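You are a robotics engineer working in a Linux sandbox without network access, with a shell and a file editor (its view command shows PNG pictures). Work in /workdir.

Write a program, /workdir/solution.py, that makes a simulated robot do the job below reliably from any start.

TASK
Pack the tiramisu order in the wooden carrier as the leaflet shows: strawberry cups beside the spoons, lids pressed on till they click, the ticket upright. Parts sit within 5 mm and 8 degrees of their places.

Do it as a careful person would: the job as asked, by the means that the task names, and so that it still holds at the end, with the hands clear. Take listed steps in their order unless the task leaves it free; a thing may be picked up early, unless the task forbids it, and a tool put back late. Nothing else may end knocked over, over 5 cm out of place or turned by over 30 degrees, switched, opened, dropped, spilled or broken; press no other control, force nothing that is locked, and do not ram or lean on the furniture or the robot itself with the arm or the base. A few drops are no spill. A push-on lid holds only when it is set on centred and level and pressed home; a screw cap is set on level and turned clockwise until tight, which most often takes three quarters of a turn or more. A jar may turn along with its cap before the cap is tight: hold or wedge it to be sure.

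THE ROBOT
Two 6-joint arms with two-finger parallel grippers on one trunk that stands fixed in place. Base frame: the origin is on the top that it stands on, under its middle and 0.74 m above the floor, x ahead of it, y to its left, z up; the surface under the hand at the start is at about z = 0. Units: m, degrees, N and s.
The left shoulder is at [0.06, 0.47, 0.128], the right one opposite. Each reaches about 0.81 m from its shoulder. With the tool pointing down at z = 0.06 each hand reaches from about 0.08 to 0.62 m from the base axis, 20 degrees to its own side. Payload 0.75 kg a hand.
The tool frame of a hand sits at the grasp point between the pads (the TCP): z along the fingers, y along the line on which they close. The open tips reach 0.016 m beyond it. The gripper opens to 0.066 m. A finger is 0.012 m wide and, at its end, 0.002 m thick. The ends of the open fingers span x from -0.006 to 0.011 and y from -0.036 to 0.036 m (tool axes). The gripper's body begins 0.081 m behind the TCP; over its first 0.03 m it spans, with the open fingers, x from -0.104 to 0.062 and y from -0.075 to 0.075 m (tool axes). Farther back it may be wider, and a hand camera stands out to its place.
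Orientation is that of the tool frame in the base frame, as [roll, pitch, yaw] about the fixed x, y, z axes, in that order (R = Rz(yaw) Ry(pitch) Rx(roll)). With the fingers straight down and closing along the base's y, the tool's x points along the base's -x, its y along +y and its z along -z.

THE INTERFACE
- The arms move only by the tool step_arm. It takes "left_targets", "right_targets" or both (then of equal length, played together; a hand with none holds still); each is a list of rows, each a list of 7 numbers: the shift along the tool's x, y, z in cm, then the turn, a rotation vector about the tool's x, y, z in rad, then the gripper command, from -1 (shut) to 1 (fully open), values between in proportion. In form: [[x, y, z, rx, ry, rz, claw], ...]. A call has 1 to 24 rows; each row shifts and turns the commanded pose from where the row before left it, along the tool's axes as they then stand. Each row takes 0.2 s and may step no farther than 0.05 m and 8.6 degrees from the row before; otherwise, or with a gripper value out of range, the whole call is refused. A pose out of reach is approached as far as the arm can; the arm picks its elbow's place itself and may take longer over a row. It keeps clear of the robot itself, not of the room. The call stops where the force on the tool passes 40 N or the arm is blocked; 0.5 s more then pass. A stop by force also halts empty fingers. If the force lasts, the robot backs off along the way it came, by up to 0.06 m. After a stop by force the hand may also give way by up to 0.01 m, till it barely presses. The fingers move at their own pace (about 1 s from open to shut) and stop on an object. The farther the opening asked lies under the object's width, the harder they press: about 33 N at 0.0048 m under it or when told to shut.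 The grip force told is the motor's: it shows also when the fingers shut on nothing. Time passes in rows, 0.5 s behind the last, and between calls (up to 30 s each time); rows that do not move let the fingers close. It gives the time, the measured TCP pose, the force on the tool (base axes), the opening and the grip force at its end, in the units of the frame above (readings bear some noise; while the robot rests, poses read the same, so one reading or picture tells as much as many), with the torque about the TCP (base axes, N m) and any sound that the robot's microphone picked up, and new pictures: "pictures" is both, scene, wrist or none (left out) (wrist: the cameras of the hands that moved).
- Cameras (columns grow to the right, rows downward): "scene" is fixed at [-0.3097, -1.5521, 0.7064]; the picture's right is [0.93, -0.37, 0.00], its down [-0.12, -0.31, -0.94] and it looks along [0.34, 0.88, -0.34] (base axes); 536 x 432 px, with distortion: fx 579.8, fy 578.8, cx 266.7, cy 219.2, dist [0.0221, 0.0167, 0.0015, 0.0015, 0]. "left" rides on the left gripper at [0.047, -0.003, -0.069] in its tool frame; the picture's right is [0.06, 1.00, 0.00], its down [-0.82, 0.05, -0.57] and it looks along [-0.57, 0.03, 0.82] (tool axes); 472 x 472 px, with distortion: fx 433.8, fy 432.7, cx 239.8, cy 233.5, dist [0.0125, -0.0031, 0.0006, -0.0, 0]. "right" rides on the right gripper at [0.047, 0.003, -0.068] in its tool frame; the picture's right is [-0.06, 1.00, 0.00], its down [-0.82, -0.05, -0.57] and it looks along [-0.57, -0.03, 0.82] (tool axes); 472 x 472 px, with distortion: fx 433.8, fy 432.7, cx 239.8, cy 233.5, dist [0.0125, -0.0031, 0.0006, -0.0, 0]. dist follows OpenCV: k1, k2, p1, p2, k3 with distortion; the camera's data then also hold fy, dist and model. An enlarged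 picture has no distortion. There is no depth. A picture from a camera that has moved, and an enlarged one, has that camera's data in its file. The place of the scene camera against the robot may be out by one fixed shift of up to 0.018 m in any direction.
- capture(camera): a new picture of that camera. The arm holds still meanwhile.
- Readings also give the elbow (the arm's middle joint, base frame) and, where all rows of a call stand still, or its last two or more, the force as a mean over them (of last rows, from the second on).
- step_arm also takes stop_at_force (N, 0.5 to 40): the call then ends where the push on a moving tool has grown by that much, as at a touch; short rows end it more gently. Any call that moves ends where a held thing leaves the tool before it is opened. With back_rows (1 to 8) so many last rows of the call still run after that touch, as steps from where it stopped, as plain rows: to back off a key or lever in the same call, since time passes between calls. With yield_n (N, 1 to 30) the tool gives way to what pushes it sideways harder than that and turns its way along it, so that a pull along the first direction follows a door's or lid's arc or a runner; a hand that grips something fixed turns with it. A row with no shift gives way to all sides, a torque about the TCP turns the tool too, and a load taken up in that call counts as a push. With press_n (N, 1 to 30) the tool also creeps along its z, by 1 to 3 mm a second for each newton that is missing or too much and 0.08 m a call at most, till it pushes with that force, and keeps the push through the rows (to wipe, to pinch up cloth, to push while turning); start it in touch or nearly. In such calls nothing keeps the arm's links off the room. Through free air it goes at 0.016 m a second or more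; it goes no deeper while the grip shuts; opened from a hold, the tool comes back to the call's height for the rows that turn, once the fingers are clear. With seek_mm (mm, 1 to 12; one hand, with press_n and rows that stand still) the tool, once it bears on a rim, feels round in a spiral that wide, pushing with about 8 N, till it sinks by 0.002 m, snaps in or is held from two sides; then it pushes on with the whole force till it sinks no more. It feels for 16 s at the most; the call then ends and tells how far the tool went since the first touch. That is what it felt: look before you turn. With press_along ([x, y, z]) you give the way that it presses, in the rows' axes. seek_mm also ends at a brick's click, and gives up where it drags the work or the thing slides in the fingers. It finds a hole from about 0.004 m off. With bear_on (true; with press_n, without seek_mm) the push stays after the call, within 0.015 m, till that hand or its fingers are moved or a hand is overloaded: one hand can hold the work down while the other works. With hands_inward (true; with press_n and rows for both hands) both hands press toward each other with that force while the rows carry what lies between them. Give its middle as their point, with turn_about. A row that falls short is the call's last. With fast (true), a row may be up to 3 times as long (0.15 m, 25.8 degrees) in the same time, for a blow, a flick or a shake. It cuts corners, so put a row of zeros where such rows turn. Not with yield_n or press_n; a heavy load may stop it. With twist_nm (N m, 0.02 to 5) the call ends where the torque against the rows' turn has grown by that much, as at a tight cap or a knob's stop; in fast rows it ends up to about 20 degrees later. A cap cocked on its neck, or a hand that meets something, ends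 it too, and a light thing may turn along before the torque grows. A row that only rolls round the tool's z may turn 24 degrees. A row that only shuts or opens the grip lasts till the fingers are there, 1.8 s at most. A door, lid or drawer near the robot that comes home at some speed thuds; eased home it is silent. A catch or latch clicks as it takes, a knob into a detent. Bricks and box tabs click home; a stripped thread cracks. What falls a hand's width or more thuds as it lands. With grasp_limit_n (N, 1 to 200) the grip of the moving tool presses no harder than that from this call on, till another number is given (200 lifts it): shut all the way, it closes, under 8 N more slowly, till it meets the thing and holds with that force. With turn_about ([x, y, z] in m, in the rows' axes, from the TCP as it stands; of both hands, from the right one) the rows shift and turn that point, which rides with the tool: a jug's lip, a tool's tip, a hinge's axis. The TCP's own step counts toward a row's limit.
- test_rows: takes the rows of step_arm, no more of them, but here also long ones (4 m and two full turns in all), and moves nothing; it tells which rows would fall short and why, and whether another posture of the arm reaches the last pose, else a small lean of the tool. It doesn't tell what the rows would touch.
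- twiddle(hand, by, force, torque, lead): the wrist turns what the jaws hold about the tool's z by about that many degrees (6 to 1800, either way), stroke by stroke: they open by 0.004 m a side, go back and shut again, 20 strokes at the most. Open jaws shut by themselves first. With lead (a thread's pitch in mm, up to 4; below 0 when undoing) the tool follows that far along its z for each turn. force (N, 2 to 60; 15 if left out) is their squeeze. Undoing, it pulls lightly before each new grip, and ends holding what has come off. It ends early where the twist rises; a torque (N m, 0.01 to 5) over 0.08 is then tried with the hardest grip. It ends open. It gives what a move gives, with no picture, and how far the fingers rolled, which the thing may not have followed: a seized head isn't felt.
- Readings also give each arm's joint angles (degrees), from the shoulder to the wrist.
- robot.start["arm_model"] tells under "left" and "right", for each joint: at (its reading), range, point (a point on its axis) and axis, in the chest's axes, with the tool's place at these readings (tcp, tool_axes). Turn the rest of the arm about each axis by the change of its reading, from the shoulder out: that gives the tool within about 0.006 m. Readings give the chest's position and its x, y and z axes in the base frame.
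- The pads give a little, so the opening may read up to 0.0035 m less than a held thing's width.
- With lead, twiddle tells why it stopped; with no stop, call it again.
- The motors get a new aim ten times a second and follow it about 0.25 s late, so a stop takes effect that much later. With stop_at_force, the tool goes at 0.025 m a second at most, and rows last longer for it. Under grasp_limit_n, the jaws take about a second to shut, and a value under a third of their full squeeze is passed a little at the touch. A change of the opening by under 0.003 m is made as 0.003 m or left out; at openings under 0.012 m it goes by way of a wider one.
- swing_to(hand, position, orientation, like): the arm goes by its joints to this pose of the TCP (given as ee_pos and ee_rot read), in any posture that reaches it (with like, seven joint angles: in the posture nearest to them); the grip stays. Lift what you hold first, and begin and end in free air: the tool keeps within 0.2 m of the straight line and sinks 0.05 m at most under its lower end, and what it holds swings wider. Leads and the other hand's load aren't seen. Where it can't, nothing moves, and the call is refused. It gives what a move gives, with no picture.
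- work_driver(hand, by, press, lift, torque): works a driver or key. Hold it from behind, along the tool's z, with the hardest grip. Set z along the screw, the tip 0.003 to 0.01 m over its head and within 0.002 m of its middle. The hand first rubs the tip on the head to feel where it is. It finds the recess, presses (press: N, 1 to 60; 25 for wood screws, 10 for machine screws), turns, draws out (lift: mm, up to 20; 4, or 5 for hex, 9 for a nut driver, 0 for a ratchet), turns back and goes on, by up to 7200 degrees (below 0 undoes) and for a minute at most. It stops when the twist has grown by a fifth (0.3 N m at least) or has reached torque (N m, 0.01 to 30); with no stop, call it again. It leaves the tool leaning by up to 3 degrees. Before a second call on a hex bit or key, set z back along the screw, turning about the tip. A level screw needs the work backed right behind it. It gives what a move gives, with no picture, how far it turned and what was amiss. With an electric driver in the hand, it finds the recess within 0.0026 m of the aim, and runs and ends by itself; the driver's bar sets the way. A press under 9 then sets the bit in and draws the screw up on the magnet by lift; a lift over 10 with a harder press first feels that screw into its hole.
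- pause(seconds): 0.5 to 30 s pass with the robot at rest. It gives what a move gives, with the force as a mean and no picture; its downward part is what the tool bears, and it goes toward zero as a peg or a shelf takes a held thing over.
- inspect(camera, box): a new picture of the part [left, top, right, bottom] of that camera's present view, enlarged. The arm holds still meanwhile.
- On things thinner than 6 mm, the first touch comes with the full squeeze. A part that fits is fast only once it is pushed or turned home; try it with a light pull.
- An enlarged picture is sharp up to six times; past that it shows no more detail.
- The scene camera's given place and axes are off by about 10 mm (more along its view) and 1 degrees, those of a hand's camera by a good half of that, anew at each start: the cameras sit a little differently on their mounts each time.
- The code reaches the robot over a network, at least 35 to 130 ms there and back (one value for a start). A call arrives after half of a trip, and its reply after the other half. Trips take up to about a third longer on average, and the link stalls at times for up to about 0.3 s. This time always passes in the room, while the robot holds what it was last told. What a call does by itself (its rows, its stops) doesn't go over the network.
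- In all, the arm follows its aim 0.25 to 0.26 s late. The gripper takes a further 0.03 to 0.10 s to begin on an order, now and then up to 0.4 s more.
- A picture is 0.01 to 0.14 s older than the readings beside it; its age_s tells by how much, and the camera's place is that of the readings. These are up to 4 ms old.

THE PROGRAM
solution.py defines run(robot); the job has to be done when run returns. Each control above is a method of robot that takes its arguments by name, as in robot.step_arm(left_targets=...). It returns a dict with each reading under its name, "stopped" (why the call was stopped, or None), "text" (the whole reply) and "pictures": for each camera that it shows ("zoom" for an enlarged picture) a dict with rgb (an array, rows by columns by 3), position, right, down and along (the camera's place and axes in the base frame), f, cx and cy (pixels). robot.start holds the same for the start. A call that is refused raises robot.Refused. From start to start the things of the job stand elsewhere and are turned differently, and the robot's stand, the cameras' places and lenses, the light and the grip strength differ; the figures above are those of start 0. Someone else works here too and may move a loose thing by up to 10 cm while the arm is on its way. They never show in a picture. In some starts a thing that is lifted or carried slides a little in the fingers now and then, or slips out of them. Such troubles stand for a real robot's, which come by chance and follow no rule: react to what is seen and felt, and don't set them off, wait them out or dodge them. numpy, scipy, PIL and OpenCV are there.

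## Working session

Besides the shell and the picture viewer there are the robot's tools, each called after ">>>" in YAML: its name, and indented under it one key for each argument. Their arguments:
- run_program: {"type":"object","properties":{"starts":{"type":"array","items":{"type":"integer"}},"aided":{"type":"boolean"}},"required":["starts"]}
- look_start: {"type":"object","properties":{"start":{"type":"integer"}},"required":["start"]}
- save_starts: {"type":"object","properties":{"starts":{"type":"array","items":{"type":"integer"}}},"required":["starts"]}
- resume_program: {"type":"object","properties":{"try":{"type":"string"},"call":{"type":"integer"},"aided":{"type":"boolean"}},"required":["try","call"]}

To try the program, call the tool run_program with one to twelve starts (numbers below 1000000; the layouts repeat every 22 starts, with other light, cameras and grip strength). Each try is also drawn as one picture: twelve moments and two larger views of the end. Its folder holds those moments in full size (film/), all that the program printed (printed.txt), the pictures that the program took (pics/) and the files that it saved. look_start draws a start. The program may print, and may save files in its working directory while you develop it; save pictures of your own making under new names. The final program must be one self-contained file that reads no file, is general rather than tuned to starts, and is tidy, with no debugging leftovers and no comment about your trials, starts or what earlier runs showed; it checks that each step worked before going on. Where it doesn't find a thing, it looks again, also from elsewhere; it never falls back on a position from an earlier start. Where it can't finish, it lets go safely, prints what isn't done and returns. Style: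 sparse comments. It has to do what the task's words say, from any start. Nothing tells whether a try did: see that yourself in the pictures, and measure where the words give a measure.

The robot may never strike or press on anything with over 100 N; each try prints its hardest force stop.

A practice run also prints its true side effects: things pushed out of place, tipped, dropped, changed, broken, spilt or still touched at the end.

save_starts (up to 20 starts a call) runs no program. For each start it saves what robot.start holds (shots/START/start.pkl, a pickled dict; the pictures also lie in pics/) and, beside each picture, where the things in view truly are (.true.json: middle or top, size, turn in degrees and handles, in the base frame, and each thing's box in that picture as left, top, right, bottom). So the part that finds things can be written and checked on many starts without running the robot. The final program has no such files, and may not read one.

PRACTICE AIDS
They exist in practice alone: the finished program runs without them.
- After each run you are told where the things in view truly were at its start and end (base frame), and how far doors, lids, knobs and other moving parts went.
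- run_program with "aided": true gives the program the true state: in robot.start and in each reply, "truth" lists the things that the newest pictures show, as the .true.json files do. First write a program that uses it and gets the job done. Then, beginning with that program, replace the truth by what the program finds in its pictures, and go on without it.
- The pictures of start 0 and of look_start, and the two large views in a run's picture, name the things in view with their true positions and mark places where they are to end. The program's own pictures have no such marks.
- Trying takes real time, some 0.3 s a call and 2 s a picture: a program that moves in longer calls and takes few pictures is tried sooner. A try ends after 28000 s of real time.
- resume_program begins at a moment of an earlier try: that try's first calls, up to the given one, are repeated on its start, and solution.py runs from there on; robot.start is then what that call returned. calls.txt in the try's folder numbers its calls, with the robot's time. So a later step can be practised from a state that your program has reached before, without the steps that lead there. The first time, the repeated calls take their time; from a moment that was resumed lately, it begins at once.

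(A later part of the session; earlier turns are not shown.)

>>> run_program:
  starts: [6017,7000,7001,7002,7003,7004,7005,7006,7007,7008,7009,7010]

```text
start 6017: the program ran to its end; ended at 1059 s after 776 calls; force stops 0; side effects: none; picture: runs/064_start6017/film.png
truly, at the start (base frame, m): wooden dessert carrier middle [0.313, 0.079, 0.02], turned -88.0 degrees; ice pack middle [0.295, 0.536, 0.012], turned 32.0 degrees; card pot holder middle [0.314, 0.343, 0.029], turned -68.0 degrees; coffee tiramisu cup middle [0.194, -0.116, 0.03], turned -59.0 degrees; strawberry tiramisu cup middle [0.073, -0.227, 0.03], turned 42.0 degrees; coffee tiramisu cup middle [0.311, -0.129, 0.03], turned 49.0 degrees; strawberry tiramisu cup middle [0.374, -0.229, 0.03], turned -19.0 degrees; wooden dessert spoon middle [0.503, 0.465, 0.053], turned -90.0 degrees; wooden dessert spoon middle [0.503, 0.425, 0.053], turned -90.0 degrees; wooden dessert spoon middle [0.497, 0.385, 0.053], turned -90.0 degrees; wooden dessert spoon middle [0.503, 0.345, 0.053], turned -90.0 degrees; order ticket middle [0.502, 0.265, 0.049], turned -90.0 degrees; domed lid middle [0.197, -0.294, 0.008], turned 154.0 degrees; domed lid middle [0.295, -0.356, 0.008], turned 145.0 degrees; domed lid middle [0.421, -0.131, 0.008], turned 6.0 degrees; domed lid middle [0.445, -0.321, 0.008], turned -158.0 degrees
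truly, at the end (base frame, m): wooden dessert carrier middle [0.313, 0.079, 0.02], turned -88.0 degrees; ice pack middle [0.305, 0.089, 0.017], turned -88.0 degrees; card pot holder middle [0.306, 0.09, 0.06], turned -88.0 degrees; coffee tiramisu cup middle [0.353, 0.133, 0.035], turned 18.0 degrees; strawberry tiramisu cup middle [0.355, 0.049, 0.035], turned 60.0 degrees; coffee tiramisu cup middle [0.255, 0.13, 0.035], turned 82.0 degrees; strawberry tiramisu cup middle [0.259, 0.046, 0.035], turned -16.0 degrees; wooden dessert spoon middle [0.367, -0.019, 0.055], turned -88.0 degrees; wooden dessert spoon middle [0.328, -0.021, 0.055], turned -88.0 degrees; wooden dessert spoon middle [0.288, -0.021, 0.055], turned -88.0 degrees; wooden dessert spoon middle [0.248, -0.024, 0.055], turned -88.0 degrees; order ticket middle [0.407, 0.092, 0.063], turned -88.0 degrees; domed lid middle [0.255, 0.13, 0.066], turned -8.0 degrees; domed lid middle [0.259, 0.046, 0.066], turned 163.0 degrees; domed lid middle [0.355, 0.049, 0.066], turned -22.0 degrees; domed lid middle [0.353, 0.133, 0.066], turned 176.0 degrees

start 7000: the program ran to its end; ended at 1067 s after 781 calls; force stops 0; side effects: none; picture: runs/064_start7000/film.png
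truly, at the start (base frame, m): wooden dessert carrier middle [0.261, 0.065, 0.02], turned 150.0 degrees; ice pack middle [0.4, 0.549, 0.012], turned -124.0 degrees; card pot holder middle [0.358, 0.335, 0.029], turned -93.0 degrees; coffee tiramisu cup middle [0.281, -0.172, 0.03], turned 110.0 degrees; strawberry tiramisu cup middle [0.191, -0.209, 0.03], turned 34.0 degrees; coffee tiramisu cup middle [0.38, -0.139, 0.03], turned -16.0 degrees; strawberry tiramisu cup middle [0.379, -0.244, 0.03], turned 12.0 degrees; wooden dessert spoon middle [0.503, 0.465, 0.053], turned -90.0 degrees; wooden dessert spoon middle [0.503, 0.425, 0.053], turned -90.0 degrees; wooden dessert spoon middle [0.497, 0.385, 0.053], turned -90.0 degrees; wooden dessert spoon middle [0.503, 0.345, 0.053], turned -90.0 degrees; order ticket middle [0.502, 0.265, 0.049], turned -90.0 degrees; domed lid middle [0.183, -0.366, 0.008], turned -7.0 degrees; domed lid middle [0.385, -0.353, 0.008], turned 87.0 degrees; domed lid middle [0.468, -0.106, 0.008], turned -124.0 degrees; domed lid middle [0.478, -0.218, 0.008], turned -90.0 degrees
truly, at the end (base frame, m): wooden dessert carrier middle [0.261, 0.065, 0.02], turned 150.0 degrees; card pot holder middle [0.273, 0.066, 0.06], turned -29.0 degrees; coffee tiramisu cup middle [0.334, 0.089, 0.035], turned 125.0 degrees; coffee tiramisu cup middle [0.285, 0.005, 0.035], turned -3.0 degrees; strawberry tiramisu cup middle [0.261, 0.13, 0.035], turned 59.0 degrees; wooden dessert spoon middle [0.147, 0.067, 0.055], turned 150.0 degrees; wooden dessert spoon middle [0.188, 0.14, 0.055], turned 150.0 degrees; wooden dessert spoon middle [0.209, 0.175, 0.055], turned 150.0 degrees; order ticket middle [0.223, -0.023, 0.063], turned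 150.0 degrees; domed lid middle [0.334, 0.089, 0.066], turned 159.0 degrees; domed lid middle [0.285, 0.005, 0.066], turned 147.0 degrees; domed lid middle [0.213, 0.044, 0.066], turned -79.0 degrees; domed lid middle [0.261, 0.13, 0.066], turned -45.0 degrees; bread tray middle [0.255, -0.81, 0.015], turned -90.0 degrees

start 7001: the program ran to its end; ended at 1053 s after 787 calls; force stops 0; side effects: none; picture: runs/064_start7001/film.png
truly, at the start (base frame, m): wooden dessert carrier middle [0.294, 0.089, 0.02], turned 101.0 degrees; ice pack middle [0.372, 0.597, 0.012], turned 128.0 degrees; card pot holder middle [0.285, 0.364, 0.029], turned -139.0 degrees; coffee tiramisu cup middle [0.185, -0.124, 0.03], turned 108.0 degrees; strawberry tiramisu cup middle [0.269, -0.167, 0.03], turned -69.0 degrees; coffee tiramisu cup middle [0.367, -0.131, 0.03], turned 0.0 degrees; strawberry tiramisu cup middle [0.377, -0.219, 0.03], turned 52.0 degrees; wooden dessert spoon middle [0.502, 0.465, 0.053], turned -90.0 degrees; wooden dessert spoon middle [0.502, 0.425, 0.053], turned -90.0 degrees; wooden dessert spoon middle [0.497, 0.385, 0.053], turned -90.0 degrees; wooden dessert spoon middle [0.502, 0.345, 0.053], turned -90.0 degrees; order ticket middle [0.501, 0.265, 0.049], turned -90.0 degrees; domed lid middle [0.158, -0.286, 0.008], turned -85.0 degrees; domed lid middle [0.274, -0.385, 0.008], turned 158.0 degrees; domed lid middle [0.454, -0.115, 0.008], turned -84.0 degrees; domed lid middle [0.471, -0.243, 0.008], turned -123.0 degrees
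truly, at the end (base frame, m): wooden dessert carrier middle [0.294, 0.09, 0.02], turned 101.0 degrees; card pot holder middle [0.302, 0.083, 0.06], turned 101.0 degrees; coffee tiramisu cup middle [0.263, 0.032, 0.035], turned 73.0 degrees; coffee tiramisu cup middle [0.358, 0.051, 0.035], turned -20.0 degrees; strawberry tiramisu cup middle [0.245, 0.114, 0.035], turned 48.0 degrees; wooden dessert spoon middle [0.225, 0.178, 0.055], turned -79.0 degrees; wooden dessert spoon middle [0.264, 0.186, 0.055], turned -79.0 degrees; wooden dessert spoon middle [0.303, 0.193, 0.055], turned -79.0 degrees; wooden dessert spoon middle [0.339, 0.2, 0.055], turned -79.0 degrees; order ticket middle [0.202, 0.063, 0.063], turned 101.0 degrees; domed lid middle [0.263, 0.032, 0.066], turned -90.0 degrees; domed lid middle [0.358, 0.051, 0.066], turned -178.0 degrees; domed lid middle [0.245, 0.114, 0.066], turned -77.0 degrees; domed lid middle [0.341, 0.134, 0.066], turned -143.0 degrees

start 7002: the program ran to its end; ended at 1082 s after 821 calls; force stops 0; side effects: none; picture: runs/064_start7002/film.png
truly, at the start (base frame, m): wooden dessert carrier middle [0.311, 0.013, 0.02], turned 45.0 degrees; ice pack middle [0.352, 0.523, 0.012], turned -145.0 degrees; card pot holder middle [0.25, 0.328, 0.029], turned 115.0 degrees; coffee tiramisu cup middle [0.238, -0.181, 0.03], turned -97.0 degrees; strawberry tiramisu cup middle [0.084, -0.15, 0.03], turned 135.0 degrees; coffee tiramisu cup middle [0.32, -0.185, 0.03], turned -10.0 degrees; strawberry tiramisu cup middle [0.295, -0.312, 0.03], turned 106.0 degrees; wooden dessert spoon middle [0.453, 0.415, 0.053], turned -90.0 degrees; wooden dessert spoon middle [0.453, 0.375, 0.053], turned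 -90.0 degrees; wooden dessert spoon middle [0.447, 0.335, 0.053], turned -90.0 degrees; wooden dessert spoon middle [0.453, 0.295, 0.053], turned -90.0 degrees; order ticket middle [0.452, 0.215, 0.049], turned -90.0 degrees; domed lid middle [0.205, -0.368, 0.008], turned 75.0 degrees; domed lid middle [0.207, -0.484, 0.008], turned -10.0 degrees; domed lid middle [0.429, -0.19, 0.008], turned -80.0 degrees; domed lid middle [0.415, -0.309, 0.008], turned -8.0 degrees
truly, at the end (base frame, m): wooden dessert carrier middle [0.311, 0.013, 0.02], turned 45.0 degrees; ice pack middle [0.309, 0.002, 0.017], turned 45.0 degrees; card pot holder middle [0.309, 0.001, 0.06], turned 46.0 degrees; coffee tiramisu cup middle [0.246, 0.003, 0.035], turned -36.0 degrees; strawberry tiramisu cup middle [0.373, -0.001, 0.035], turned 106.0 degrees; strawberry tiramisu cup middle [0.305, 0.066, 0.035], turned -179.0 degrees; wooden dessert spoon middle [0.346, 0.12, 0.055], turned -135.0 degrees; wooden dessert spoon middle [0.375, 0.092, 0.055], turned -135.0 degrees; wooden dessert spoon middle [0.402, 0.064, 0.055], turned -135.0 degrees; wooden dessert spoon middle [0.431, 0.034, 0.055], turned -135.0 degrees; order ticket middle [0.237, 0.072, 0.063], turned 45.0 degrees; domed lid middle [0.246, 0.003, 0.066], turned 150.0 degrees; domed lid middle [0.373, -0.001, 0.066], turned -21.0 degrees; domed lid middle [0.305, 0.066, 0.066], turned 52.0 degrees

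start 7003: the program ran to its end; ended at 1147 s after 834 calls; force stops 0; side effects: none; picture: runs/064_start7003/film.png
truly, at the start (base frame, m): wooden dessert carrier middle [0.316, 0.09, 0.02], turned -92.0 degrees; ice pack middle [0.474, 0.524, 0.012], turned -176.0 degrees; card pot holder middle [0.255, 0.366, 0.029], turned 178.0 degrees; coffee tiramisu cup middle [0.263, -0.105, 0.03], turned 74.0 degrees; strawberry tiramisu cup middle [0.202, -0.192, 0.03], turned 90.0 degrees; coffee tiramisu cup middle [0.377, -0.075, 0.03], turned -38.0 degrees; strawberry tiramisu cup middle [0.29, -0.191, 0.03], turned 42.0 degrees; wooden dessert spoon middle [0.503, 0.465, 0.053], turned -90.0 degrees; wooden dessert spoon middle [0.503, 0.425, 0.053], turned -90.0 degrees; wooden dessert spoon middle [0.497, 0.385, 0.053], turned -90.0 degrees; wooden dessert spoon middle [0.503, 0.345, 0.053], turned -90.0 degrees; order ticket middle [0.502, 0.265, 0.049], turned -90.0 degrees; domed lid middle [0.122, -0.318, 0.008], turned -135.0 degrees; domed lid middle [0.433, -0.328, 0.008], turned 5.0 degrees; domed lid middle [0.474, -0.068, 0.008], turned 89.0 degrees; domed lid middle [0.429, -0.22, 0.008], turned 174.0 degrees
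truly, at the end (base frame, m): wooden dessert carrier middle [0.316, 0.09, 0.02], turned -92.0 degrees; card pot holder middle [0.31, 0.101, 0.06], turned 88.0 degrees; coffee tiramisu cup middle [0.262, 0.145, 0.035], turned 102.0 degrees; strawberry tiramisu cup middle [0.26, 0.062, 0.035], turned 102.0 degrees; coffee tiramisu cup middle [0.359, 0.14, 0.035], turned 19.0 degrees; strawberry tiramisu cup middle [0.357, 0.058, 0.035], turned -65.0 degrees; wooden dessert spoon middle [0.368, -0.013, 0.055], turned -92.0 degrees; wooden dessert spoon middle [0.328, -0.011, 0.055], turned -92.0 degrees; wooden dessert spoon middle [0.287, -0.01, 0.055], turned -92.0 degrees; wooden dessert spoon middle [0.247, -0.008, 0.055], turned -92.0 degrees; order ticket middle [0.409, 0.096, 0.063], turned -92.0 degrees; domed lid middle [0.262, 0.145, 0.066], turned -18.0 degrees; domed lid middle [0.359, 0.14, 0.066], turned 61.0 degrees; domed lid middle [0.357, 0.058, 0.066], turned 58.0 degrees; domed lid middle [0.26, 0.062, 0.066], turned -173.0 degrees; bread tray middle [0.255, -0.81, 0.015], turned -90.0 degrees

start 7004: the program ran to its end; ended at 1057 s after 776 calls; force stops 0; side effects: none; picture: runs/064_start7004/film.png
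truly, at the start (base frame, m): wooden dessert carrier middle [0.319, 0.066, 0.02], turned -84.0 degrees; ice pack middle [0.279, 0.536, 0.012], turned 113.0 degrees; card pot holder middle [0.254, 0.306, 0.029], turned -94.0 degrees; coffee tiramisu cup middle [0.134, -0.011, 0.03], turned -67.0 degrees; strawberry tiramisu cup middle [0.128, -0.147, 0.03], turned -24.0 degrees; coffee tiramisu cup middle [0.227, -0.124, 0.03], turned 32.0 degrees; strawberry tiramisu cup middle [0.326, -0.119, 0.03], turned 17.0 degrees; wooden dessert spoon middle [0.452, 0.465, 0.053], turned -90.0 degrees; wooden dessert spoon middle [0.452, 0.425, 0.053], turned -90.0 degrees; wooden dessert spoon middle [0.447, 0.385, 0.053], turned -90.0 degrees; wooden dessert spoon middle [0.452, 0.345, 0.053], turned -90.0 degrees; order ticket middle [0.451, 0.265, 0.049], turned -90.0 degrees; domed lid middle [0.178, -0.285, 0.008], turned -130.0 degrees; domed lid middle [0.335, -0.424, 0.008], turned -36.0 degrees; domed lid middle [0.425, -0.139, 0.008], turned 172.0 degrees; domed lid middle [0.396, -0.313, 0.008], turned -174.0 degrees
truly, at the end (base frame, m): wooden dessert carrier middle [0.319, 0.067, 0.02], turned -84.0 degrees; card pot holder middle [0.31, 0.077, 0.06], turned -84.0 degrees; strawberry tiramisu cup middle [0.266, 0.029, 0.035], turned -63.0 degrees; coffee tiramisu cup middle [0.259, 0.115, 0.035], turned 23.0 degrees; strawberry tiramisu cup middle [0.362, 0.041, 0.035], turned -24.0 degrees; wooden dessert spoon middle [0.344, -0.031, 0.055], turned -84.0 degrees; wooden dessert spoon middle [0.305, -0.035, 0.055], turned -84.0 degrees; wooden dessert spoon middle [0.265, -0.039, 0.055], turned -84.0 degrees; wooden dessert spoon middle [0.384, -0.028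, 0.055], turned -84.0 degrees; order ticket middle [0.41, 0.087, 0.063], turned -84.0 degrees; domed lid middle [0.266, 0.029, 0.066], turned -139.0 degrees; domed lid middle [0.259, 0.115, 0.066], turned 44.0 degrees; domed lid middle [0.362, 0.041, 0.066], turned 148.0 degrees; domed lid middle [0.353, 0.122, 0.066], turned -122.0 degrees

start 7005: the program ran to its end; ended at 1130 s after 810 calls; force stops 0; side effects: none; picture: runs/064_start7005/film.png
truly, at the start (base frame, m): wooden dessert carrier middle [0.321, 0.073, 0.02], turned 178.0 degrees; ice pack middle [0.406, 0.521, 0.012], turned 122.0 degrees; card pot holder middle [0.318, 0.297, 0.029], turned -82.0 degrees; coffee tiramisu cup middle [0.231, -0.09, 0.03], turned 154.0 degrees; strawberry tiramisu cup middle [0.143, -0.165, 0.03], turned 62.0 degrees; coffee tiramisu cup middle [0.347, -0.148, 0.03], turned 6.0 degrees; strawberry tiramisu cup middle [0.308, -0.291, 0.03], turned 128.0 degrees; wooden dessert spoon middle [0.503, 0.465, 0.053], turned -90.0 degrees; wooden dessert spoon middle [0.503, 0.425, 0.053], turned -90.0 degrees; wooden dessert spoon middle [0.497, 0.385, 0.053], turned -90.0 degrees; wooden dessert spoon middle [0.503, 0.345, 0.053], turned -90.0 degrees; order ticket middle [0.502, 0.265, 0.049], turned -90.0 degrees; domed lid middle [0.151, -0.348, 0.008], turned 98.0 degrees; domed lid middle [0.457, -0.107, 0.008], turned -111.0 degrees; domed lid middle [0.464, -0.271, 0.008], turned 72.0 degrees; leaflet middle [0.639, -0.02, 0.133], turned -90.0 degrees
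truly, at the end (base frame, m): wooden dessert carrier middle [0.322, 0.073, 0.02], turned 178.0 degrees; card pot holder middle [0.331, 0.08, 0.06], turned -2.0 degrees; coffee tiramisu cup middle [0.375, 0.127, 0.035], turned 165.0 degrees; strawberry tiramisu cup middle [0.288, 0.035, 0.035], turned 60.0 degrees; coffee tiramisu cup middle [0.371, 0.032, 0.035], turned 34.0 degrees; strawberry tiramisu cup middle [0.291, 0.129, 0.035], turned 170.0 degrees; wooden dessert spoon middle [0.221, 0.025, 0.055], turned 178.0 degrees; wooden dessert spoon middle [0.222, 0.062, 0.055], turned 178.0 degrees; wooden dessert spoon middle [0.223, 0.105, 0.055], turned 178.0 degrees; wooden dessert spoon middle [0.224, 0.145, 0.055], turned 178.0 degrees; order ticket middle [0.327, -0.023, 0.063], turned 178.0 degrees; domed lid middle [0.375, 0.127, 0.066], turned -55.0 degrees; domed lid middle [0.288, 0.035, 0.066], turned 54.0 degrees; domed lid middle [0.291, 0.129, 0.066], turned -38.0 degrees; domed lid middle [0.371, 0.032, 0.066], turned 100.0 degrees; bread tray middle [0.255, -0.81, 0.015], turned -90.0 degrees

start 7006: the program ran to its end; ended at 1107 s after 793 calls; force stops 0; side effects: none; picture: runs/064_start7006/film.png
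truly, at the start (base frame, m): wooden dessert carrier middle [0.319, -0.011, 0.02], turned -91.0 degrees; ice pack middle [0.488, 0.473, 0.012], turned 12.0 degrees; card pot holder middle [0.251, 0.264, 0.029], turned 180.0 degrees; coffee tiramisu cup middle [0.109, -0.093, 0.03], turned -162.0 degrees; strawberry tiramisu cup middle [0.268, -0.292, 0.03], turned 105.0 degrees; coffee tiramisu cup middle [0.352, -0.233, 0.03], turned -84.0 degrees; strawberry tiramisu cup middle [0.355, -0.379, 0.03], turned -117.0 degrees; wooden dessert spoon middle [0.502, 0.365, 0.053], turned -90.0 degrees; wooden dessert spoon middle [0.502, 0.325, 0.053], turned -90.0 degrees; wooden dessert spoon middle [0.497, 0.285, 0.053], turned -90.0 degrees; wooden dessert spoon middle [0.503, 0.245, 0.053], turned -90.0 degrees; order ticket middle [0.502, 0.165, 0.049], turned -90.0 degrees; domed lid middle [0.25, -0.413, 0.008], turned -74.0 degrees; domed lid middle [0.325, -0.529, 0.008], turned 36.0 degrees; domed lid middle [0.478, -0.218, 0.008], turned -106.0 degrees; domed lid middle [0.443, -0.327, 0.008], turned 148.0 degrees
truly, at the end (base frame, m): wooden dessert carrier middle [0.319, -0.011, 0.02], turned -91.0 degrees; ice pack middle [0.313, -0.002, 0.017], turned -91.0 degrees; card pot holder middle [0.312, 0.0, 0.06], turned 90.0 degrees; coffee tiramisu cup middle [0.263, 0.042, 0.035], turned 123.0 degrees; strawberry tiramisu cup middle [0.359, -0.042, 0.035], turned 73.0 degrees; coffee tiramisu cup middle [0.361, 0.042, 0.035], turned -101.0 degrees; strawberry tiramisu cup middle [0.262, -0.041, 0.035], turned -103.0 degrees; wooden dessert spoon middle [0.253, -0.11, 0.055], turned -91.0 degrees; wooden dessert spoon middle [0.373, -0.112, 0.055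], turned -91.0 degrees; wooden dessert spoon middle [0.293, -0.11, 0.055], turned -91.0 degrees; wooden dessert spoon middle [0.333, -0.111, 0.055], turned -91.0 degrees; order ticket middle [0.415, -0.004, 0.063], turned -91.0 degrees; domed lid middle [0.359, -0.042, 0.066], turned -63.0 degrees; domed lid middle [0.262, -0.041, 0.066], turned 95.0 degrees; domed lid middle [0.361, 0.042, 0.066], turned -91.0 degrees; domed lid middle [0.263, 0.042, 0.066], turned 162.0 degrees

start 7007: the program ran to its end; ended at 1108 s after 809 calls; force stops 0; side effects: none; picture: runs/064_start7007/film.png
truly, at the start (base frame, m): wooden dessert carrier middle [0.313, 0.079, 0.02], turned -88.0 degrees; ice pack middle [0.295, 0.536, 0.012], turned 32.0 degrees; card pot holder middle [0.314, 0.343, 0.029], turned -68.0 degrees; coffee tiramisu cup middle [0.194, -0.116, 0.03], turned -59.0 degrees; strawberry tiramisu cup middle [0.073, -0.227, 0.03], turned 42.0 degrees; coffee tiramisu cup middle [0.311, -0.129, 0.03], turned 49.0 degrees; strawberry tiramisu cup middle [0.374, -0.229, 0.03], turned -19.0 degrees; wooden dessert spoon middle [0.502, 0.465, 0.053], turned -90.0 degrees; wooden dessert spoon middle [0.502, 0.425, 0.053], turned -90.0 degrees; wooden dessert spoon middle [0.497, 0.385, 0.053], turned -90.0 degrees; wooden dessert spoon middle [0.502, 0.345, 0.053], turned -90.0 degrees; order ticket middle [0.501, 0.265, 0.049], turned -90.0 degrees; domed lid middle [0.198, -0.294, 0.008], turned 154.0 degrees; domed lid middle [0.295, -0.356, 0.008], turned 145.0 degrees; domed lid middle [0.421, -0.131, 0.008], turned 6.0 degrees; domed lid middle [0.445, -0.321, 0.008], turned -158.0 degrees
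truly, at the end (base frame, m): wooden dessert carrier middle [0.313, 0.079, 0.02], turned -88.0 degrees; card pot holder middle [0.306, 0.09, 0.06], turned -88.0 degrees; strawberry tiramisu cup middle [0.259, 0.046, 0.035], turned 2.0 degrees; coffee tiramisu cup middle [0.256, 0.132, 0.035], turned 88.0 degrees; strawberry tiramisu cup middle [0.356, 0.051, 0.035], turned 91.0 degrees; wooden dessert spoon middle [0.368, -0.018, 0.055], turned -87.0 degrees; wooden dessert spoon middle [0.333, -0.022, 0.055], turned -88.0 degrees; wooden dessert spoon middle [0.293, -0.022, 0.055], turned -88.0 degrees; wooden dessert spoon middle [0.247, -0.023, 0.055], turned -88.0 degrees; order ticket middle [0.405, 0.093, 0.063], turned -88.0 degrees; domed lid middle [0.256, 0.132, 0.066], turned -36.0 degrees; domed lid middle [0.259, 0.046, 0.066], turned 165.0 degrees; domed lid middle [0.356, 0.051, 0.066], turned -20.0 degrees; domed lid middle [0.354, 0.135, 0.066], turned 176.0 degrees

start 7008: the program ran to its end; ended at 1111 s after 832 calls; force stops 0; side effects: none; picture: runs/064_start7008/film.png
truly, at the start (base frame, m): wooden dessert carrier middle [0.308, 0.069, 0.02], turned -98.0 degrees; ice pack middle [0.392, 0.576, 0.012], turned 10.0 degrees; card pot holder middle [0.291, 0.362, 0.029], turned -95.0 degrees; coffee tiramisu cup middle [0.11, -0.005, 0.03], turned 3.0 degrees; strawberry tiramisu cup middle [0.236, -0.111, 0.03], turned -73.0 degrees; coffee tiramisu cup middle [0.476, -0.049, 0.03], turned -150.0 degrees; strawberry tiramisu cup middle [0.273, -0.267, 0.03], turned 6.0 degrees; wooden dessert spoon middle [0.502, 0.465, 0.053], turned -90.0 degrees; wooden dessert spoon middle [0.502, 0.425, 0.053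], turned -90.0 degrees; wooden dessert spoon middle [0.497, 0.385, 0.053], turned -90.0 degrees; wooden dessert spoon middle [0.502, 0.345, 0.053], turned -90.0 degrees; order ticket middle [0.501, 0.265, 0.049], turned -90.0 degrees; domed lid middle [0.198, -0.424, 0.008], turned -161.0 degrees; domed lid middle [0.407, -0.374, 0.008], turned -81.0 degrees; domed lid middle [0.435, -0.183, 0.008], turned -82.0 degrees; domed lid middle [0.499, -0.292, 0.008], turned -82.0 degrees
truly, at the end (base frame, m): wooden dessert carrier middle [0.308, 0.069, 0.02], turned -98.0 degrees; card pot holder middle [0.302, 0.081, 0.06], turned -98.0 degrees; strawberry tiramisu cup middle [0.247, 0.044, 0.035], turned -98.0 degrees; coffee tiramisu cup middle [0.262, 0.129, 0.035], turned -127.0 degrees; strawberry tiramisu cup middle [0.342, 0.033, 0.035], turned -38.0 degrees; wooden dessert spoon middle [0.349, -0.037, 0.055], turned -97.0 degrees; wooden dessert spoon middle [0.31, -0.032, 0.055], turned -98.0 degrees; wooden dessert spoon middle [0.27, -0.027, 0.055], turned -98.0 degrees; wooden dessert spoon middle [0.226, -0.021, 0.055], turned -97.0 degrees; order ticket middle [0.401, 0.067, 0.063], turned -98.0 degrees; domed lid middle [0.262, 0.129, 0.066], turned 41.0 degrees; domed lid middle [0.342, 0.033, 0.066], turned 15.0 degrees; domed lid middle [0.355, 0.117, 0.066], turned -134.0 degrees; domed lid middle [0.247, 0.044, 0.066], turned -60.0 degrees; bread tray middle [0.255, -0.81, 0.015], turned -90.0 degrees

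start 7009: the program ran to its end; ended at 1081 s after 792 calls; force stops 0; side effects: none; picture: runs/064_start7009/film.png
truly, at the start (base frame, m): wooden dessert carrier middle [0.395, 0.071, 0.02], turned -74.0 degrees; ice pack middle [0.318, 0.546, 0.012], turned -143.0 degrees; card pot holder middle [0.257, 0.345, 0.029], turned 64.0 degrees; coffee tiramisu cup middle [0.155, -0.049, 0.03], turned 12.0 degrees; strawberry tiramisu cup middle [0.268, -0.137, 0.03], turned -47.0 degrees; coffee tiramisu cup middle [0.366, -0.158, 0.03], turned -10.0 degrees; strawberry tiramisu cup middle [0.298, -0.233, 0.03], turned -86.0 degrees; wooden dessert spoon middle [0.502, 0.465, 0.053], turned -90.0 degrees; wooden dessert spoon middle [0.502, 0.425, 0.053], turned -90.0 degrees; wooden dessert spoon middle [0.497, 0.385, 0.053], turned -90.0 degrees; wooden dessert spoon middle [0.502, 0.345, 0.053], turned -90.0 degrees; order ticket middle [0.501, 0.265, 0.049], turned -90.0 degrees; domed lid middle [0.13, -0.335, 0.008], turned 103.0 degrees; domed lid middle [0.326, -0.367, 0.008], turned 117.0 degrees; domed lid middle [0.463, -0.169, 0.008], turned -76.0 degrees; domed lid middle [0.488, -0.306, 0.008], turned 78.0 degrees
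truly, at the end (base frame, m): wooden dessert carrier middle [0.396, 0.072, 0.02], turned -74.0 degrees; card pot holder middle [0.387, 0.08, 0.06], turned 106.0 degrees; coffee tiramisu cup middle [0.419, 0.134, 0.035], turned 88.0 degrees; strawberry tiramisu cup middle [0.444, 0.053, 0.035], turned 13.0 degrees; coffee tiramisu cup middle [0.33, 0.106, 0.035], turned -38.0 degrees; wooden dessert spoon middle [0.4, -0.032, 0.055], turned -74.0 degrees; wooden dessert spoon middle [0.438, -0.02, 0.055], turned -74.0 degrees; wooden dessert spoon middle [0.473, -0.012, 0.055], turned -74.0 degrees; order ticket middle [0.485, 0.107, 0.063], turned -74.0 degrees; domed lid middle [0.33, 0.106, 0.066], turned -106.0 degrees; domed lid middle [0.419, 0.134, 0.066], turned 72.0 degrees; domed lid middle [0.444, 0.053, 0.066], turned -137.0 degrees; domed lid middle [0.352, 0.025, 0.066], turned 123.0 degrees; bread tray middle [0.255, -0.81, 0.015], turned -90.0 degrees

start 7010: the program ran to its end; ended at 1079 s after 811 calls; force stops 0; side effects: none; picture: runs/064_start7010/film.png
truly, at the start (base frame, m): wooden dessert carrier middle [0.369, 0.067, 0.02], turned -94.0 degrees; ice pack middle [0.2, 0.587, 0.012], turned -66.0 degrees; card pot holder middle [0.314, 0.359, 0.029], turned 30.0 degrees; coffee tiramisu cup middle [0.201, -0.055, 0.03], turned 109.0 degrees; strawberry tiramisu cup middle [0.129, -0.186, 0.03], turned -99.0 degrees; coffee tiramisu cup middle [0.388, -0.126, 0.03], turned -2.0 degrees; strawberry tiramisu cup middle [0.204, -0.227, 0.03], turned -86.0 degrees; wooden dessert spoon middle [0.502, 0.465, 0.053], turned -90.0 degrees; wooden dessert spoon middle [0.502, 0.425, 0.053], turned -90.0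 degrees; wooden dessert spoon middle [0.497, 0.385, 0.053], turned -90.0 degrees; wooden dessert spoon middle [0.502, 0.345, 0.053], turned -90.0 degrees; order ticket middle [0.501, 0.265, 0.049], turned -90.0 degrees; domed lid middle [0.195, -0.386, 0.008], turned -170.0 degrees; domed lid middle [0.388, -0.363, 0.008], turned -94.0 degrees; domed lid middle [0.46, -0.115, 0.008], turned -87.0 degrees; domed lid middle [0.414, -0.213, 0.008], turned 13.0 degrees
truly, at the end (base frame, m): wooden dessert carrier middle [0.369, 0.068, 0.02], turned -94.0 degrees; ice pack middle [0.363, 0.078, 0.017], turned 86.0 degrees; card pot holder middle [0.362, 0.08, 0.06], turned -94.0 degrees; coffee tiramisu cup middle [0.411, 0.12, 0.035], turned 166.0 degrees; strawberry tiramisu cup middle [0.408, 0.036, 0.035], turned -88.0 degrees; coffee tiramisu cup middle [0.316, 0.126, 0.035], turned -35.0 degrees; strawberry tiramisu cup middle [0.312, 0.041, 0.035], turned -104.0 degrees; wooden dessert spoon middle [0.338, -0.03, 0.055], turned -94.0 degrees; wooden dessert spoon middle [0.294, -0.027, 0.055], turned -94.0 degrees; wooden dessert spoon middle [0.418, -0.034, 0.055], turned -94.0 degrees; wooden dessert spoon middle [0.373, -0.032, 0.055], turned -94.0 degrees; order ticket middle [0.462, 0.072, 0.062], turned -94.0 degrees; domed lid middle [0.316, 0.126, 0.066], turned 22.0 degrees; domed lid middle [0.411, 0.12, 0.066], turned -128.0 degrees; domed lid middle [0.408, 0.036, 0.066], turned -121.0 degrees; domed lid middle [0.312, 0.041, 0.066], turned 12.0 degrees
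```

```bash
cd /workdir && cmp solution.py tmp/final_064.py && echo same; cat tmp/tol.py; for d in runs/064_*; do echo "== $d"; cat $d/printed.txt | head -5; done; cat tmp/last.py
```

```text
same
# offsets from the seats (mm) of the reported end poses; lines: start | carrier x y yaw | kind x y ...
import sys,numpy as np,itertools
seat={'i':[(0,0)],'h':[(0,0)],'s':[(42,48),(42,-48)],'c':[(-42,48),(-42,-48)],'l':list(itertools.product((42,-42),(48,-48))),'p':[(110,y) for y in(-60,-20,20,60)],'t':[(0,102)]}
for line in sys.stdin:
    if not line.strip(): continue
    name,car,parts=line.split('|'); x,y,a=map(float,car.split()); a=np.radians(a); R=np.array([[np.cos(a),-np.sin(a)],[np.sin(a),np.cos(a)]])
    o=np.array([x,y])-R@[10,7]; worst={}
    for p in parts.split(','):
        k,*v=p.split()
        for q in np.reshape(list(map(float,v)),(-1,2)):
            worst.setdefault(k,[]).append(min(np.linalg.norm(R.T@(q-o)-s) for s in seat[k]))
    print(name,' '.join('%s%d:%.1f'%(k,len(v),max(v)) for k,v in worst.items()))
== runs/064_start6017
== runs/064_start7000
== runs/064_start7001
== runs/064_start7002
== runs/064_start7003
== runs/064_start7004
== runs/064_start7005
== runs/064_start7006
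== runs/064_start7007
== runs/064_start7008
== runs/064_start7009
== runs/064_start7010
import sys,glob,os
from PIL import Image, ImageDraw
ds=sorted(glob.glob('runs/'+sys.argv[1]),key=lambda d:int(d.split('start')[1])); k=int(sys.argv[2]) if len(sys.argv)>2 else 1
S=400; n=len(ds); cols=4; M=Image.new('RGB',(S*cols,S*((n+cols-1)//cols)))
for i,d in enumerate(ds):
    ps=sorted([p for p in glob.glob(d+'/pics/*.png') if 'scene' not in p],key=lambda p:int(os.path.basename(p).split('_')[0]))
    im=Image.open(ps[-k]).convert('RGB').resize((S,S),Image.LANCZOS); ImageDraw.Draw(im).text((4,4),d.split('/')[1]+' '+os.path.basename(ps[-k]),fill=(0,255,0))
    M.paste(im,(S*(i%cols),S*(i//cols)))
M.save('tmp/m.png')
```

```bash
cd /workdir && python3 tmp/tol.py <<'E'
6017|313 79 -88|i 305 89,h 306 90,c 353 133 255 130,s 355 49 259 46,p 367 -19 328 -21 288 -21 248 -24,t 407 92,l 255 130 259 46 355 49 353 133
7000|261 65 150|h 273 66,c 334 89 285 5,s 261 130,p 147 67 188 140 209 175,t 223 -23,l 334 89 285 5 213 44 261 130
7001|294 90 101|h 302 83,c 263 32 358 51,s 245 114,p 225 178 264 186 303 193 339 200,t 202 63,l 263 32 358 51 245 114 341 134
7002|311 13 45|i 309 2,h 309 1,c 246 3,s 373 -1 305 66,p 346 120 375 92 402 64 431 34,t 237 72,l 246 3 373 -1 305 66
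7003|316 90 -92|h 310 101,c 262 145 359 140,s 260 62 357 58,p 368 -13 328 -11 287 -10 247 -8,t 409 96,l 262 145 359 140 357 58 260 62
7004|319 67 -84|h 310 77,s 266 29 362 41,c 259 115,p 344 -31 305 -35 265 -39 384 -28,t 410 87,l 266 29 259 115 362 41 353 122
7005|322 73 178|h 331 80,c 375 127 371 32,s 288 35 291 129,p 221 25 222 62 223 105 224 145,t 327 -23,l 375 127 288 35 291 129 371 32
7006|319 -11 -91|i 313 -2,h 312 0,c 263 42 361 42,s 359 -42 262 -41,p 253 -110 373 -112 293 -110 333 -111,t 415 -4,l 359 -42 262 -41 361 42 263 42
7007|313 79 -88|h 306 90,s 259 46 356 51,c 256 132,p 368 -18 333 -22 293 -22 247 -23,t 405 93,l 256 132 259 46 356 51 354 135
7008|308 69 -98|h 302 81,s 247 44 342 33,c 262 129,p 349 -37 310 -32 270 -27 226 -21,t 401 67,l 262 129 342 33 355 117 247 44
7009|396 72 -74|h 387 80,c 419 134 330 106,s 444 53,p 400 -32 438 -20 473 -12,t 485 107,l 330 106 419 134 444 53 352 25
7010|369 68 -94|i 363 78,h 362 80,c 411 120 316 126,s 408 36 312 41,p 338 -30 294 -27 418 -34 373 -32,t 462 72,l 316 126 411 120 408 36 312 41
E
python3 tmp/last.py '064_*' 1; cp tmp/m.png tmp/m_a.png; python3 tmp/last.py '064_*' 9; cp tmp/m.png tmp/m_b.png
```

```text
6017 i1:0.7 h1:1.3 c2:1.5 s2:0.9 p4:2.5 t1:0.7 l4:1.5
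7000 h1:0.2 c2:2.4 s1:1.4 p3:2.3 t1:1.1 l4:2.4
7001 h1:1.7 c2:1.6 s1:2.7 p4:2.1 t1:1.1 l4:2.7
7002 i1:1.0 h1:0.1 c1:2.3 s2:2.3 p4:3.0 t1:1.1 l3:2.3
7003 h1:1.0 c2:1.4 s2:2.1 p4:2.8 t1:2.4 l4:2.1
7004 h1:1.3 s2:1.9 c1:2.0 p4:2.4 t1:2.4 l4:2.0
7005 h1:1.3 c2:2.4 s2:1.9 p4:1.7 t1:1.8 l4:2.4
7006 i1:1.4 h1:0.9 c2:1.9 s2:1.8 p4:2.8 t1:1.6 l4:1.9
7007 h1:1.3 s2:2.7 c1:3.0 p4:3.8 t1:2.7 l4:3.2
7008 h1:1.2 s2:2.6 c1:1.5 p4:3.0 t1:2.8 l4:2.6
7009 h1:0.6 c2:2.2 s1:0.5 p3:2.9 t1:0.9 l4:2.2
7010 i1:0.5 h1:1.7 c2:3.9 s2:2.8 p4:3.4 t1:2.6 l4:3.9
```

View /workdir/tmp/m_a.png

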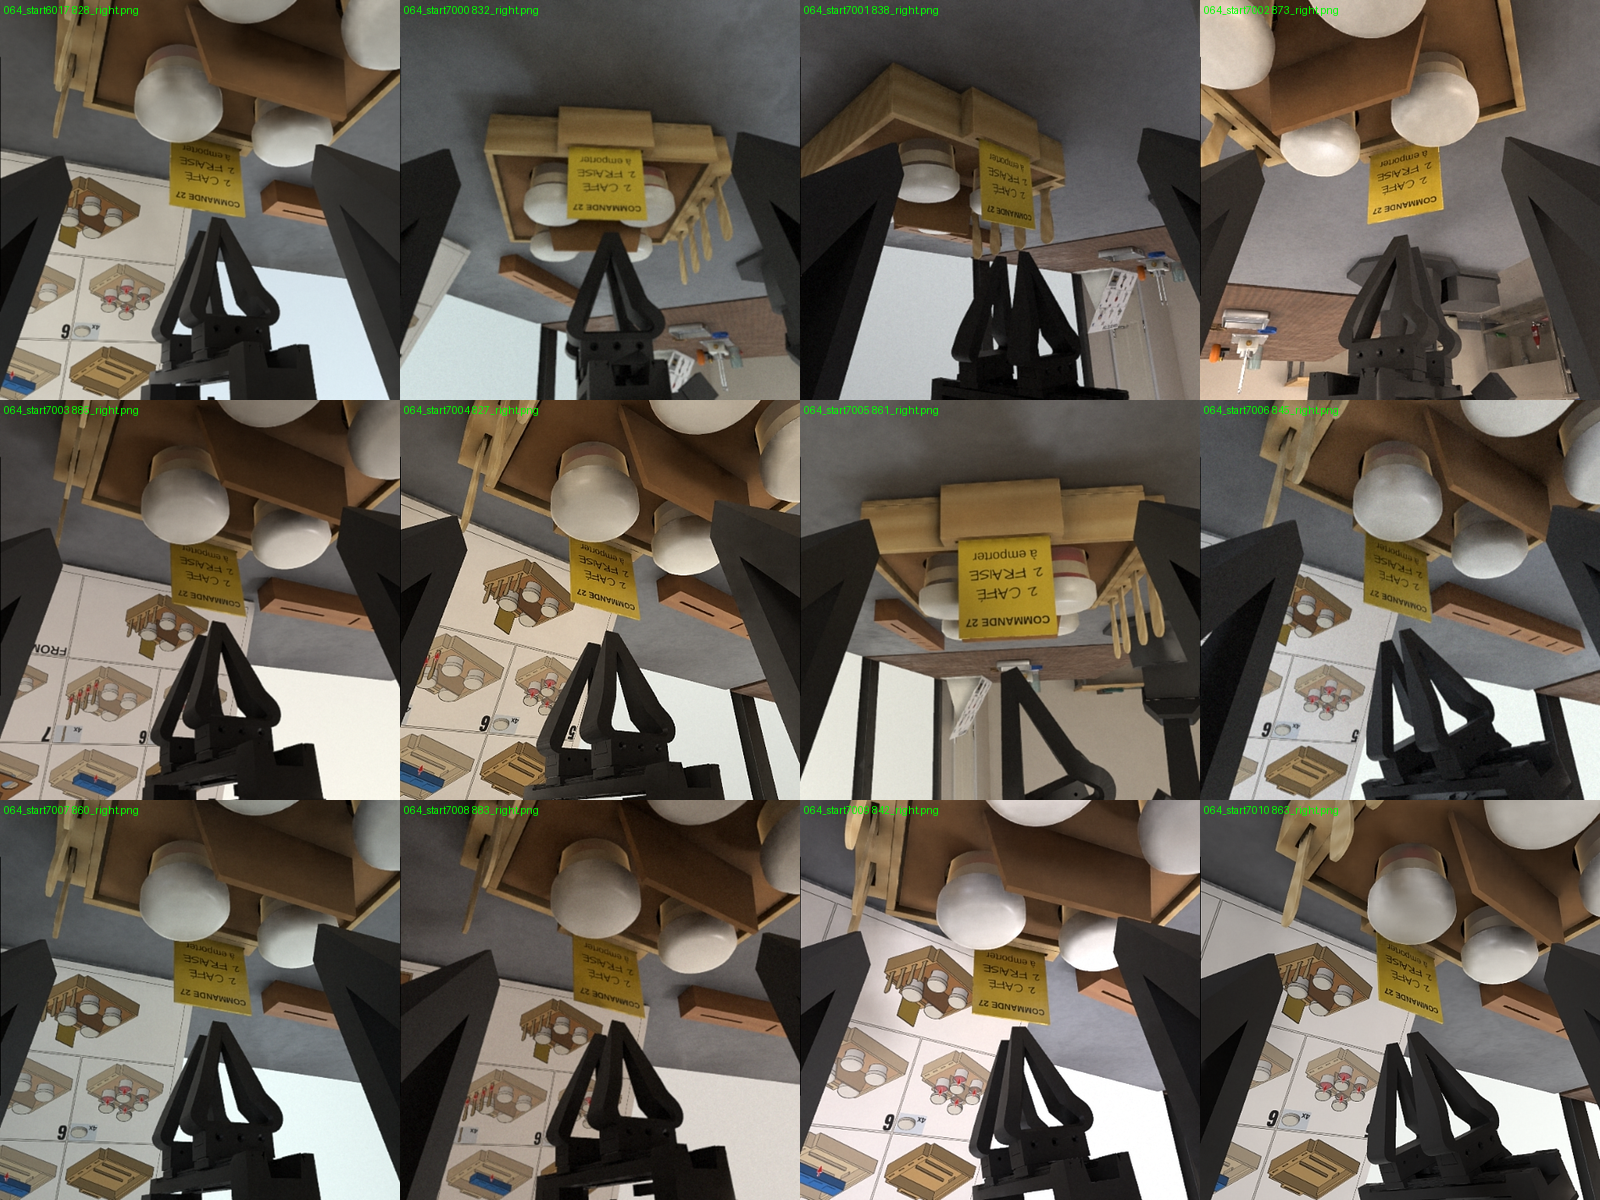

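View /workdir/tmp/m_b.png

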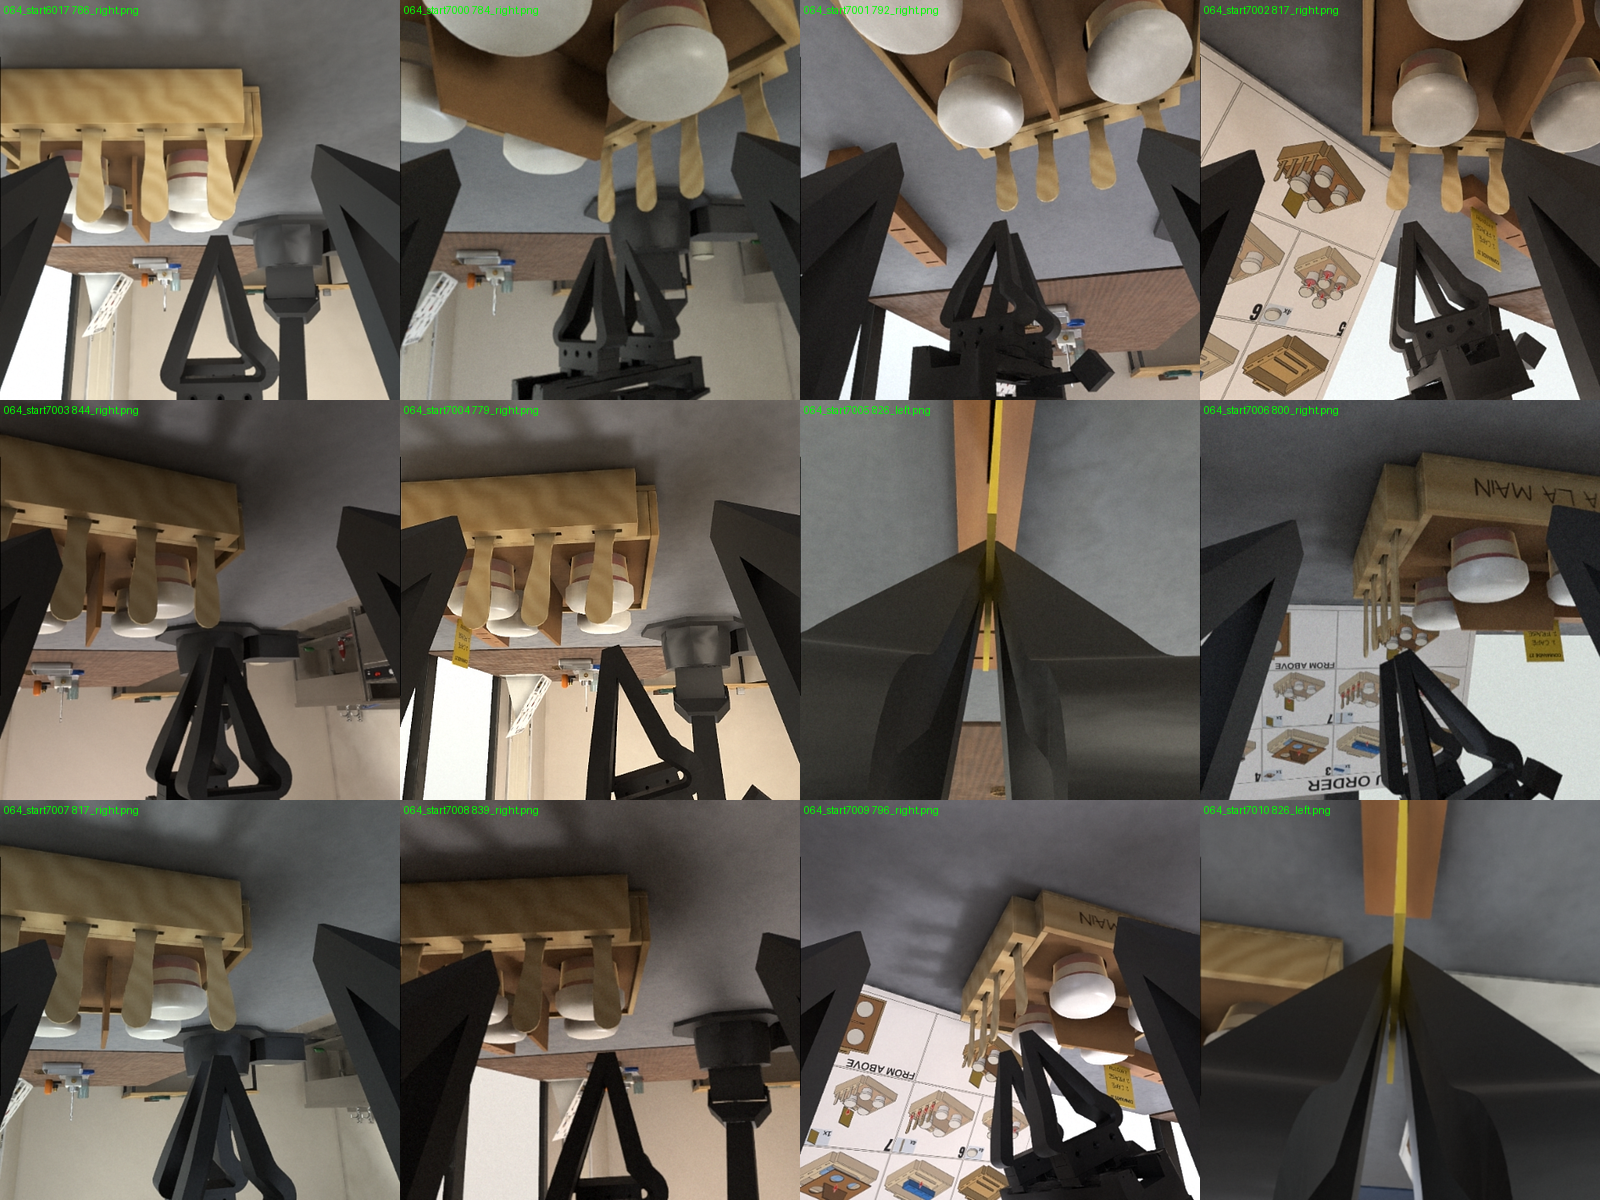

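```bash
cd /workdir && ls runs/064_start6017 | head; head -3 runs/064_start6017/calls.txt; for d in runs/064_*; do echo "== $d: $(grep -c . $d/calls.txt) calls; thud $(grep -ci thud $d/calls.txt) click $(grep -ci -E 'click|snap' $d/calls.txt) left $(grep -ci -E 'left the|leaves' $d/calls.txt)"; done; cat tmp/mon.py; ls runs/064_start7002/film
```

```text
calls.txt
film
film.png
pics
printed.txt
solution.py
1 3.0 s step_arm
2 6.7 s step_arm
3 6.8 s capture
== runs/064_start6017: 776 calls; thud 0 click 0 left 0
== runs/064_start7000: 781 calls; thud 0 click 0 left 0
== runs/064_start7001: 787 calls; thud 0 click 0 left 0
== runs/064_start7002: 821 calls; thud 0 click 0 left 0
== runs/064_start7003: 834 calls; thud 0 click 0 left 0
== runs/064_start7004: 776 calls; thud 0 click 0 left 0
== runs/064_start7005: 810 calls; thud 0 click 0 left 0
== runs/064_start7006: 793 calls; thud 0 click 0 left 0
== runs/064_start7007: 809 calls; thud 0 click 0 left 0
== runs/064_start7008: 832 calls; thud 0 click 0 left 0
== runs/064_start7009: 792 calls; thud 0 click 0 left 0
== runs/064_start7010: 811 calls; thud 0 click 0 left 0
# mon.py run from to [step] [cols] -> tmp/m2.png
import glob,os,sys
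from PIL import Image, ImageDraw
a,b=int(sys.argv[2]),int(sys.argv[3]); st=int(sys.argv[4]) if len(sys.argv)>4 else 1; C=int(sys.argv[5]) if len(sys.argv)>5 else 6
num=lambda p:int(os.path.basename(p).split('_')[0])
ps=sorted([p for p in glob.glob(f'runs/{sys.argv[1]}/pics/*.png') if 'scene' not in p and a<=num(p)<=b],key=num)[::st]
S=1560//C; M=Image.new('RGB',(S*C,S*((len(ps)+C-1)//C)))
for i,p in enumerate(ps):
    im=Image.open(p).convert('RGB').resize((S,S),Image.LANCZOS); ImageDraw.Draw(im).text((4,4),os.path.basename(p),fill=(0,255,0)); M.paste(im,(S*(i%C),S*(i//C)))
M.save('tmp/m2.png'); print(len(ps))
00_0s.png
01_50s.png
02_93s.png
03_136s.png
04_195s.png
05_274s.png
06_341s.png
07_468s.png
08_646s.png
09_799s.png
10_933s.png
11_1082s.png
```

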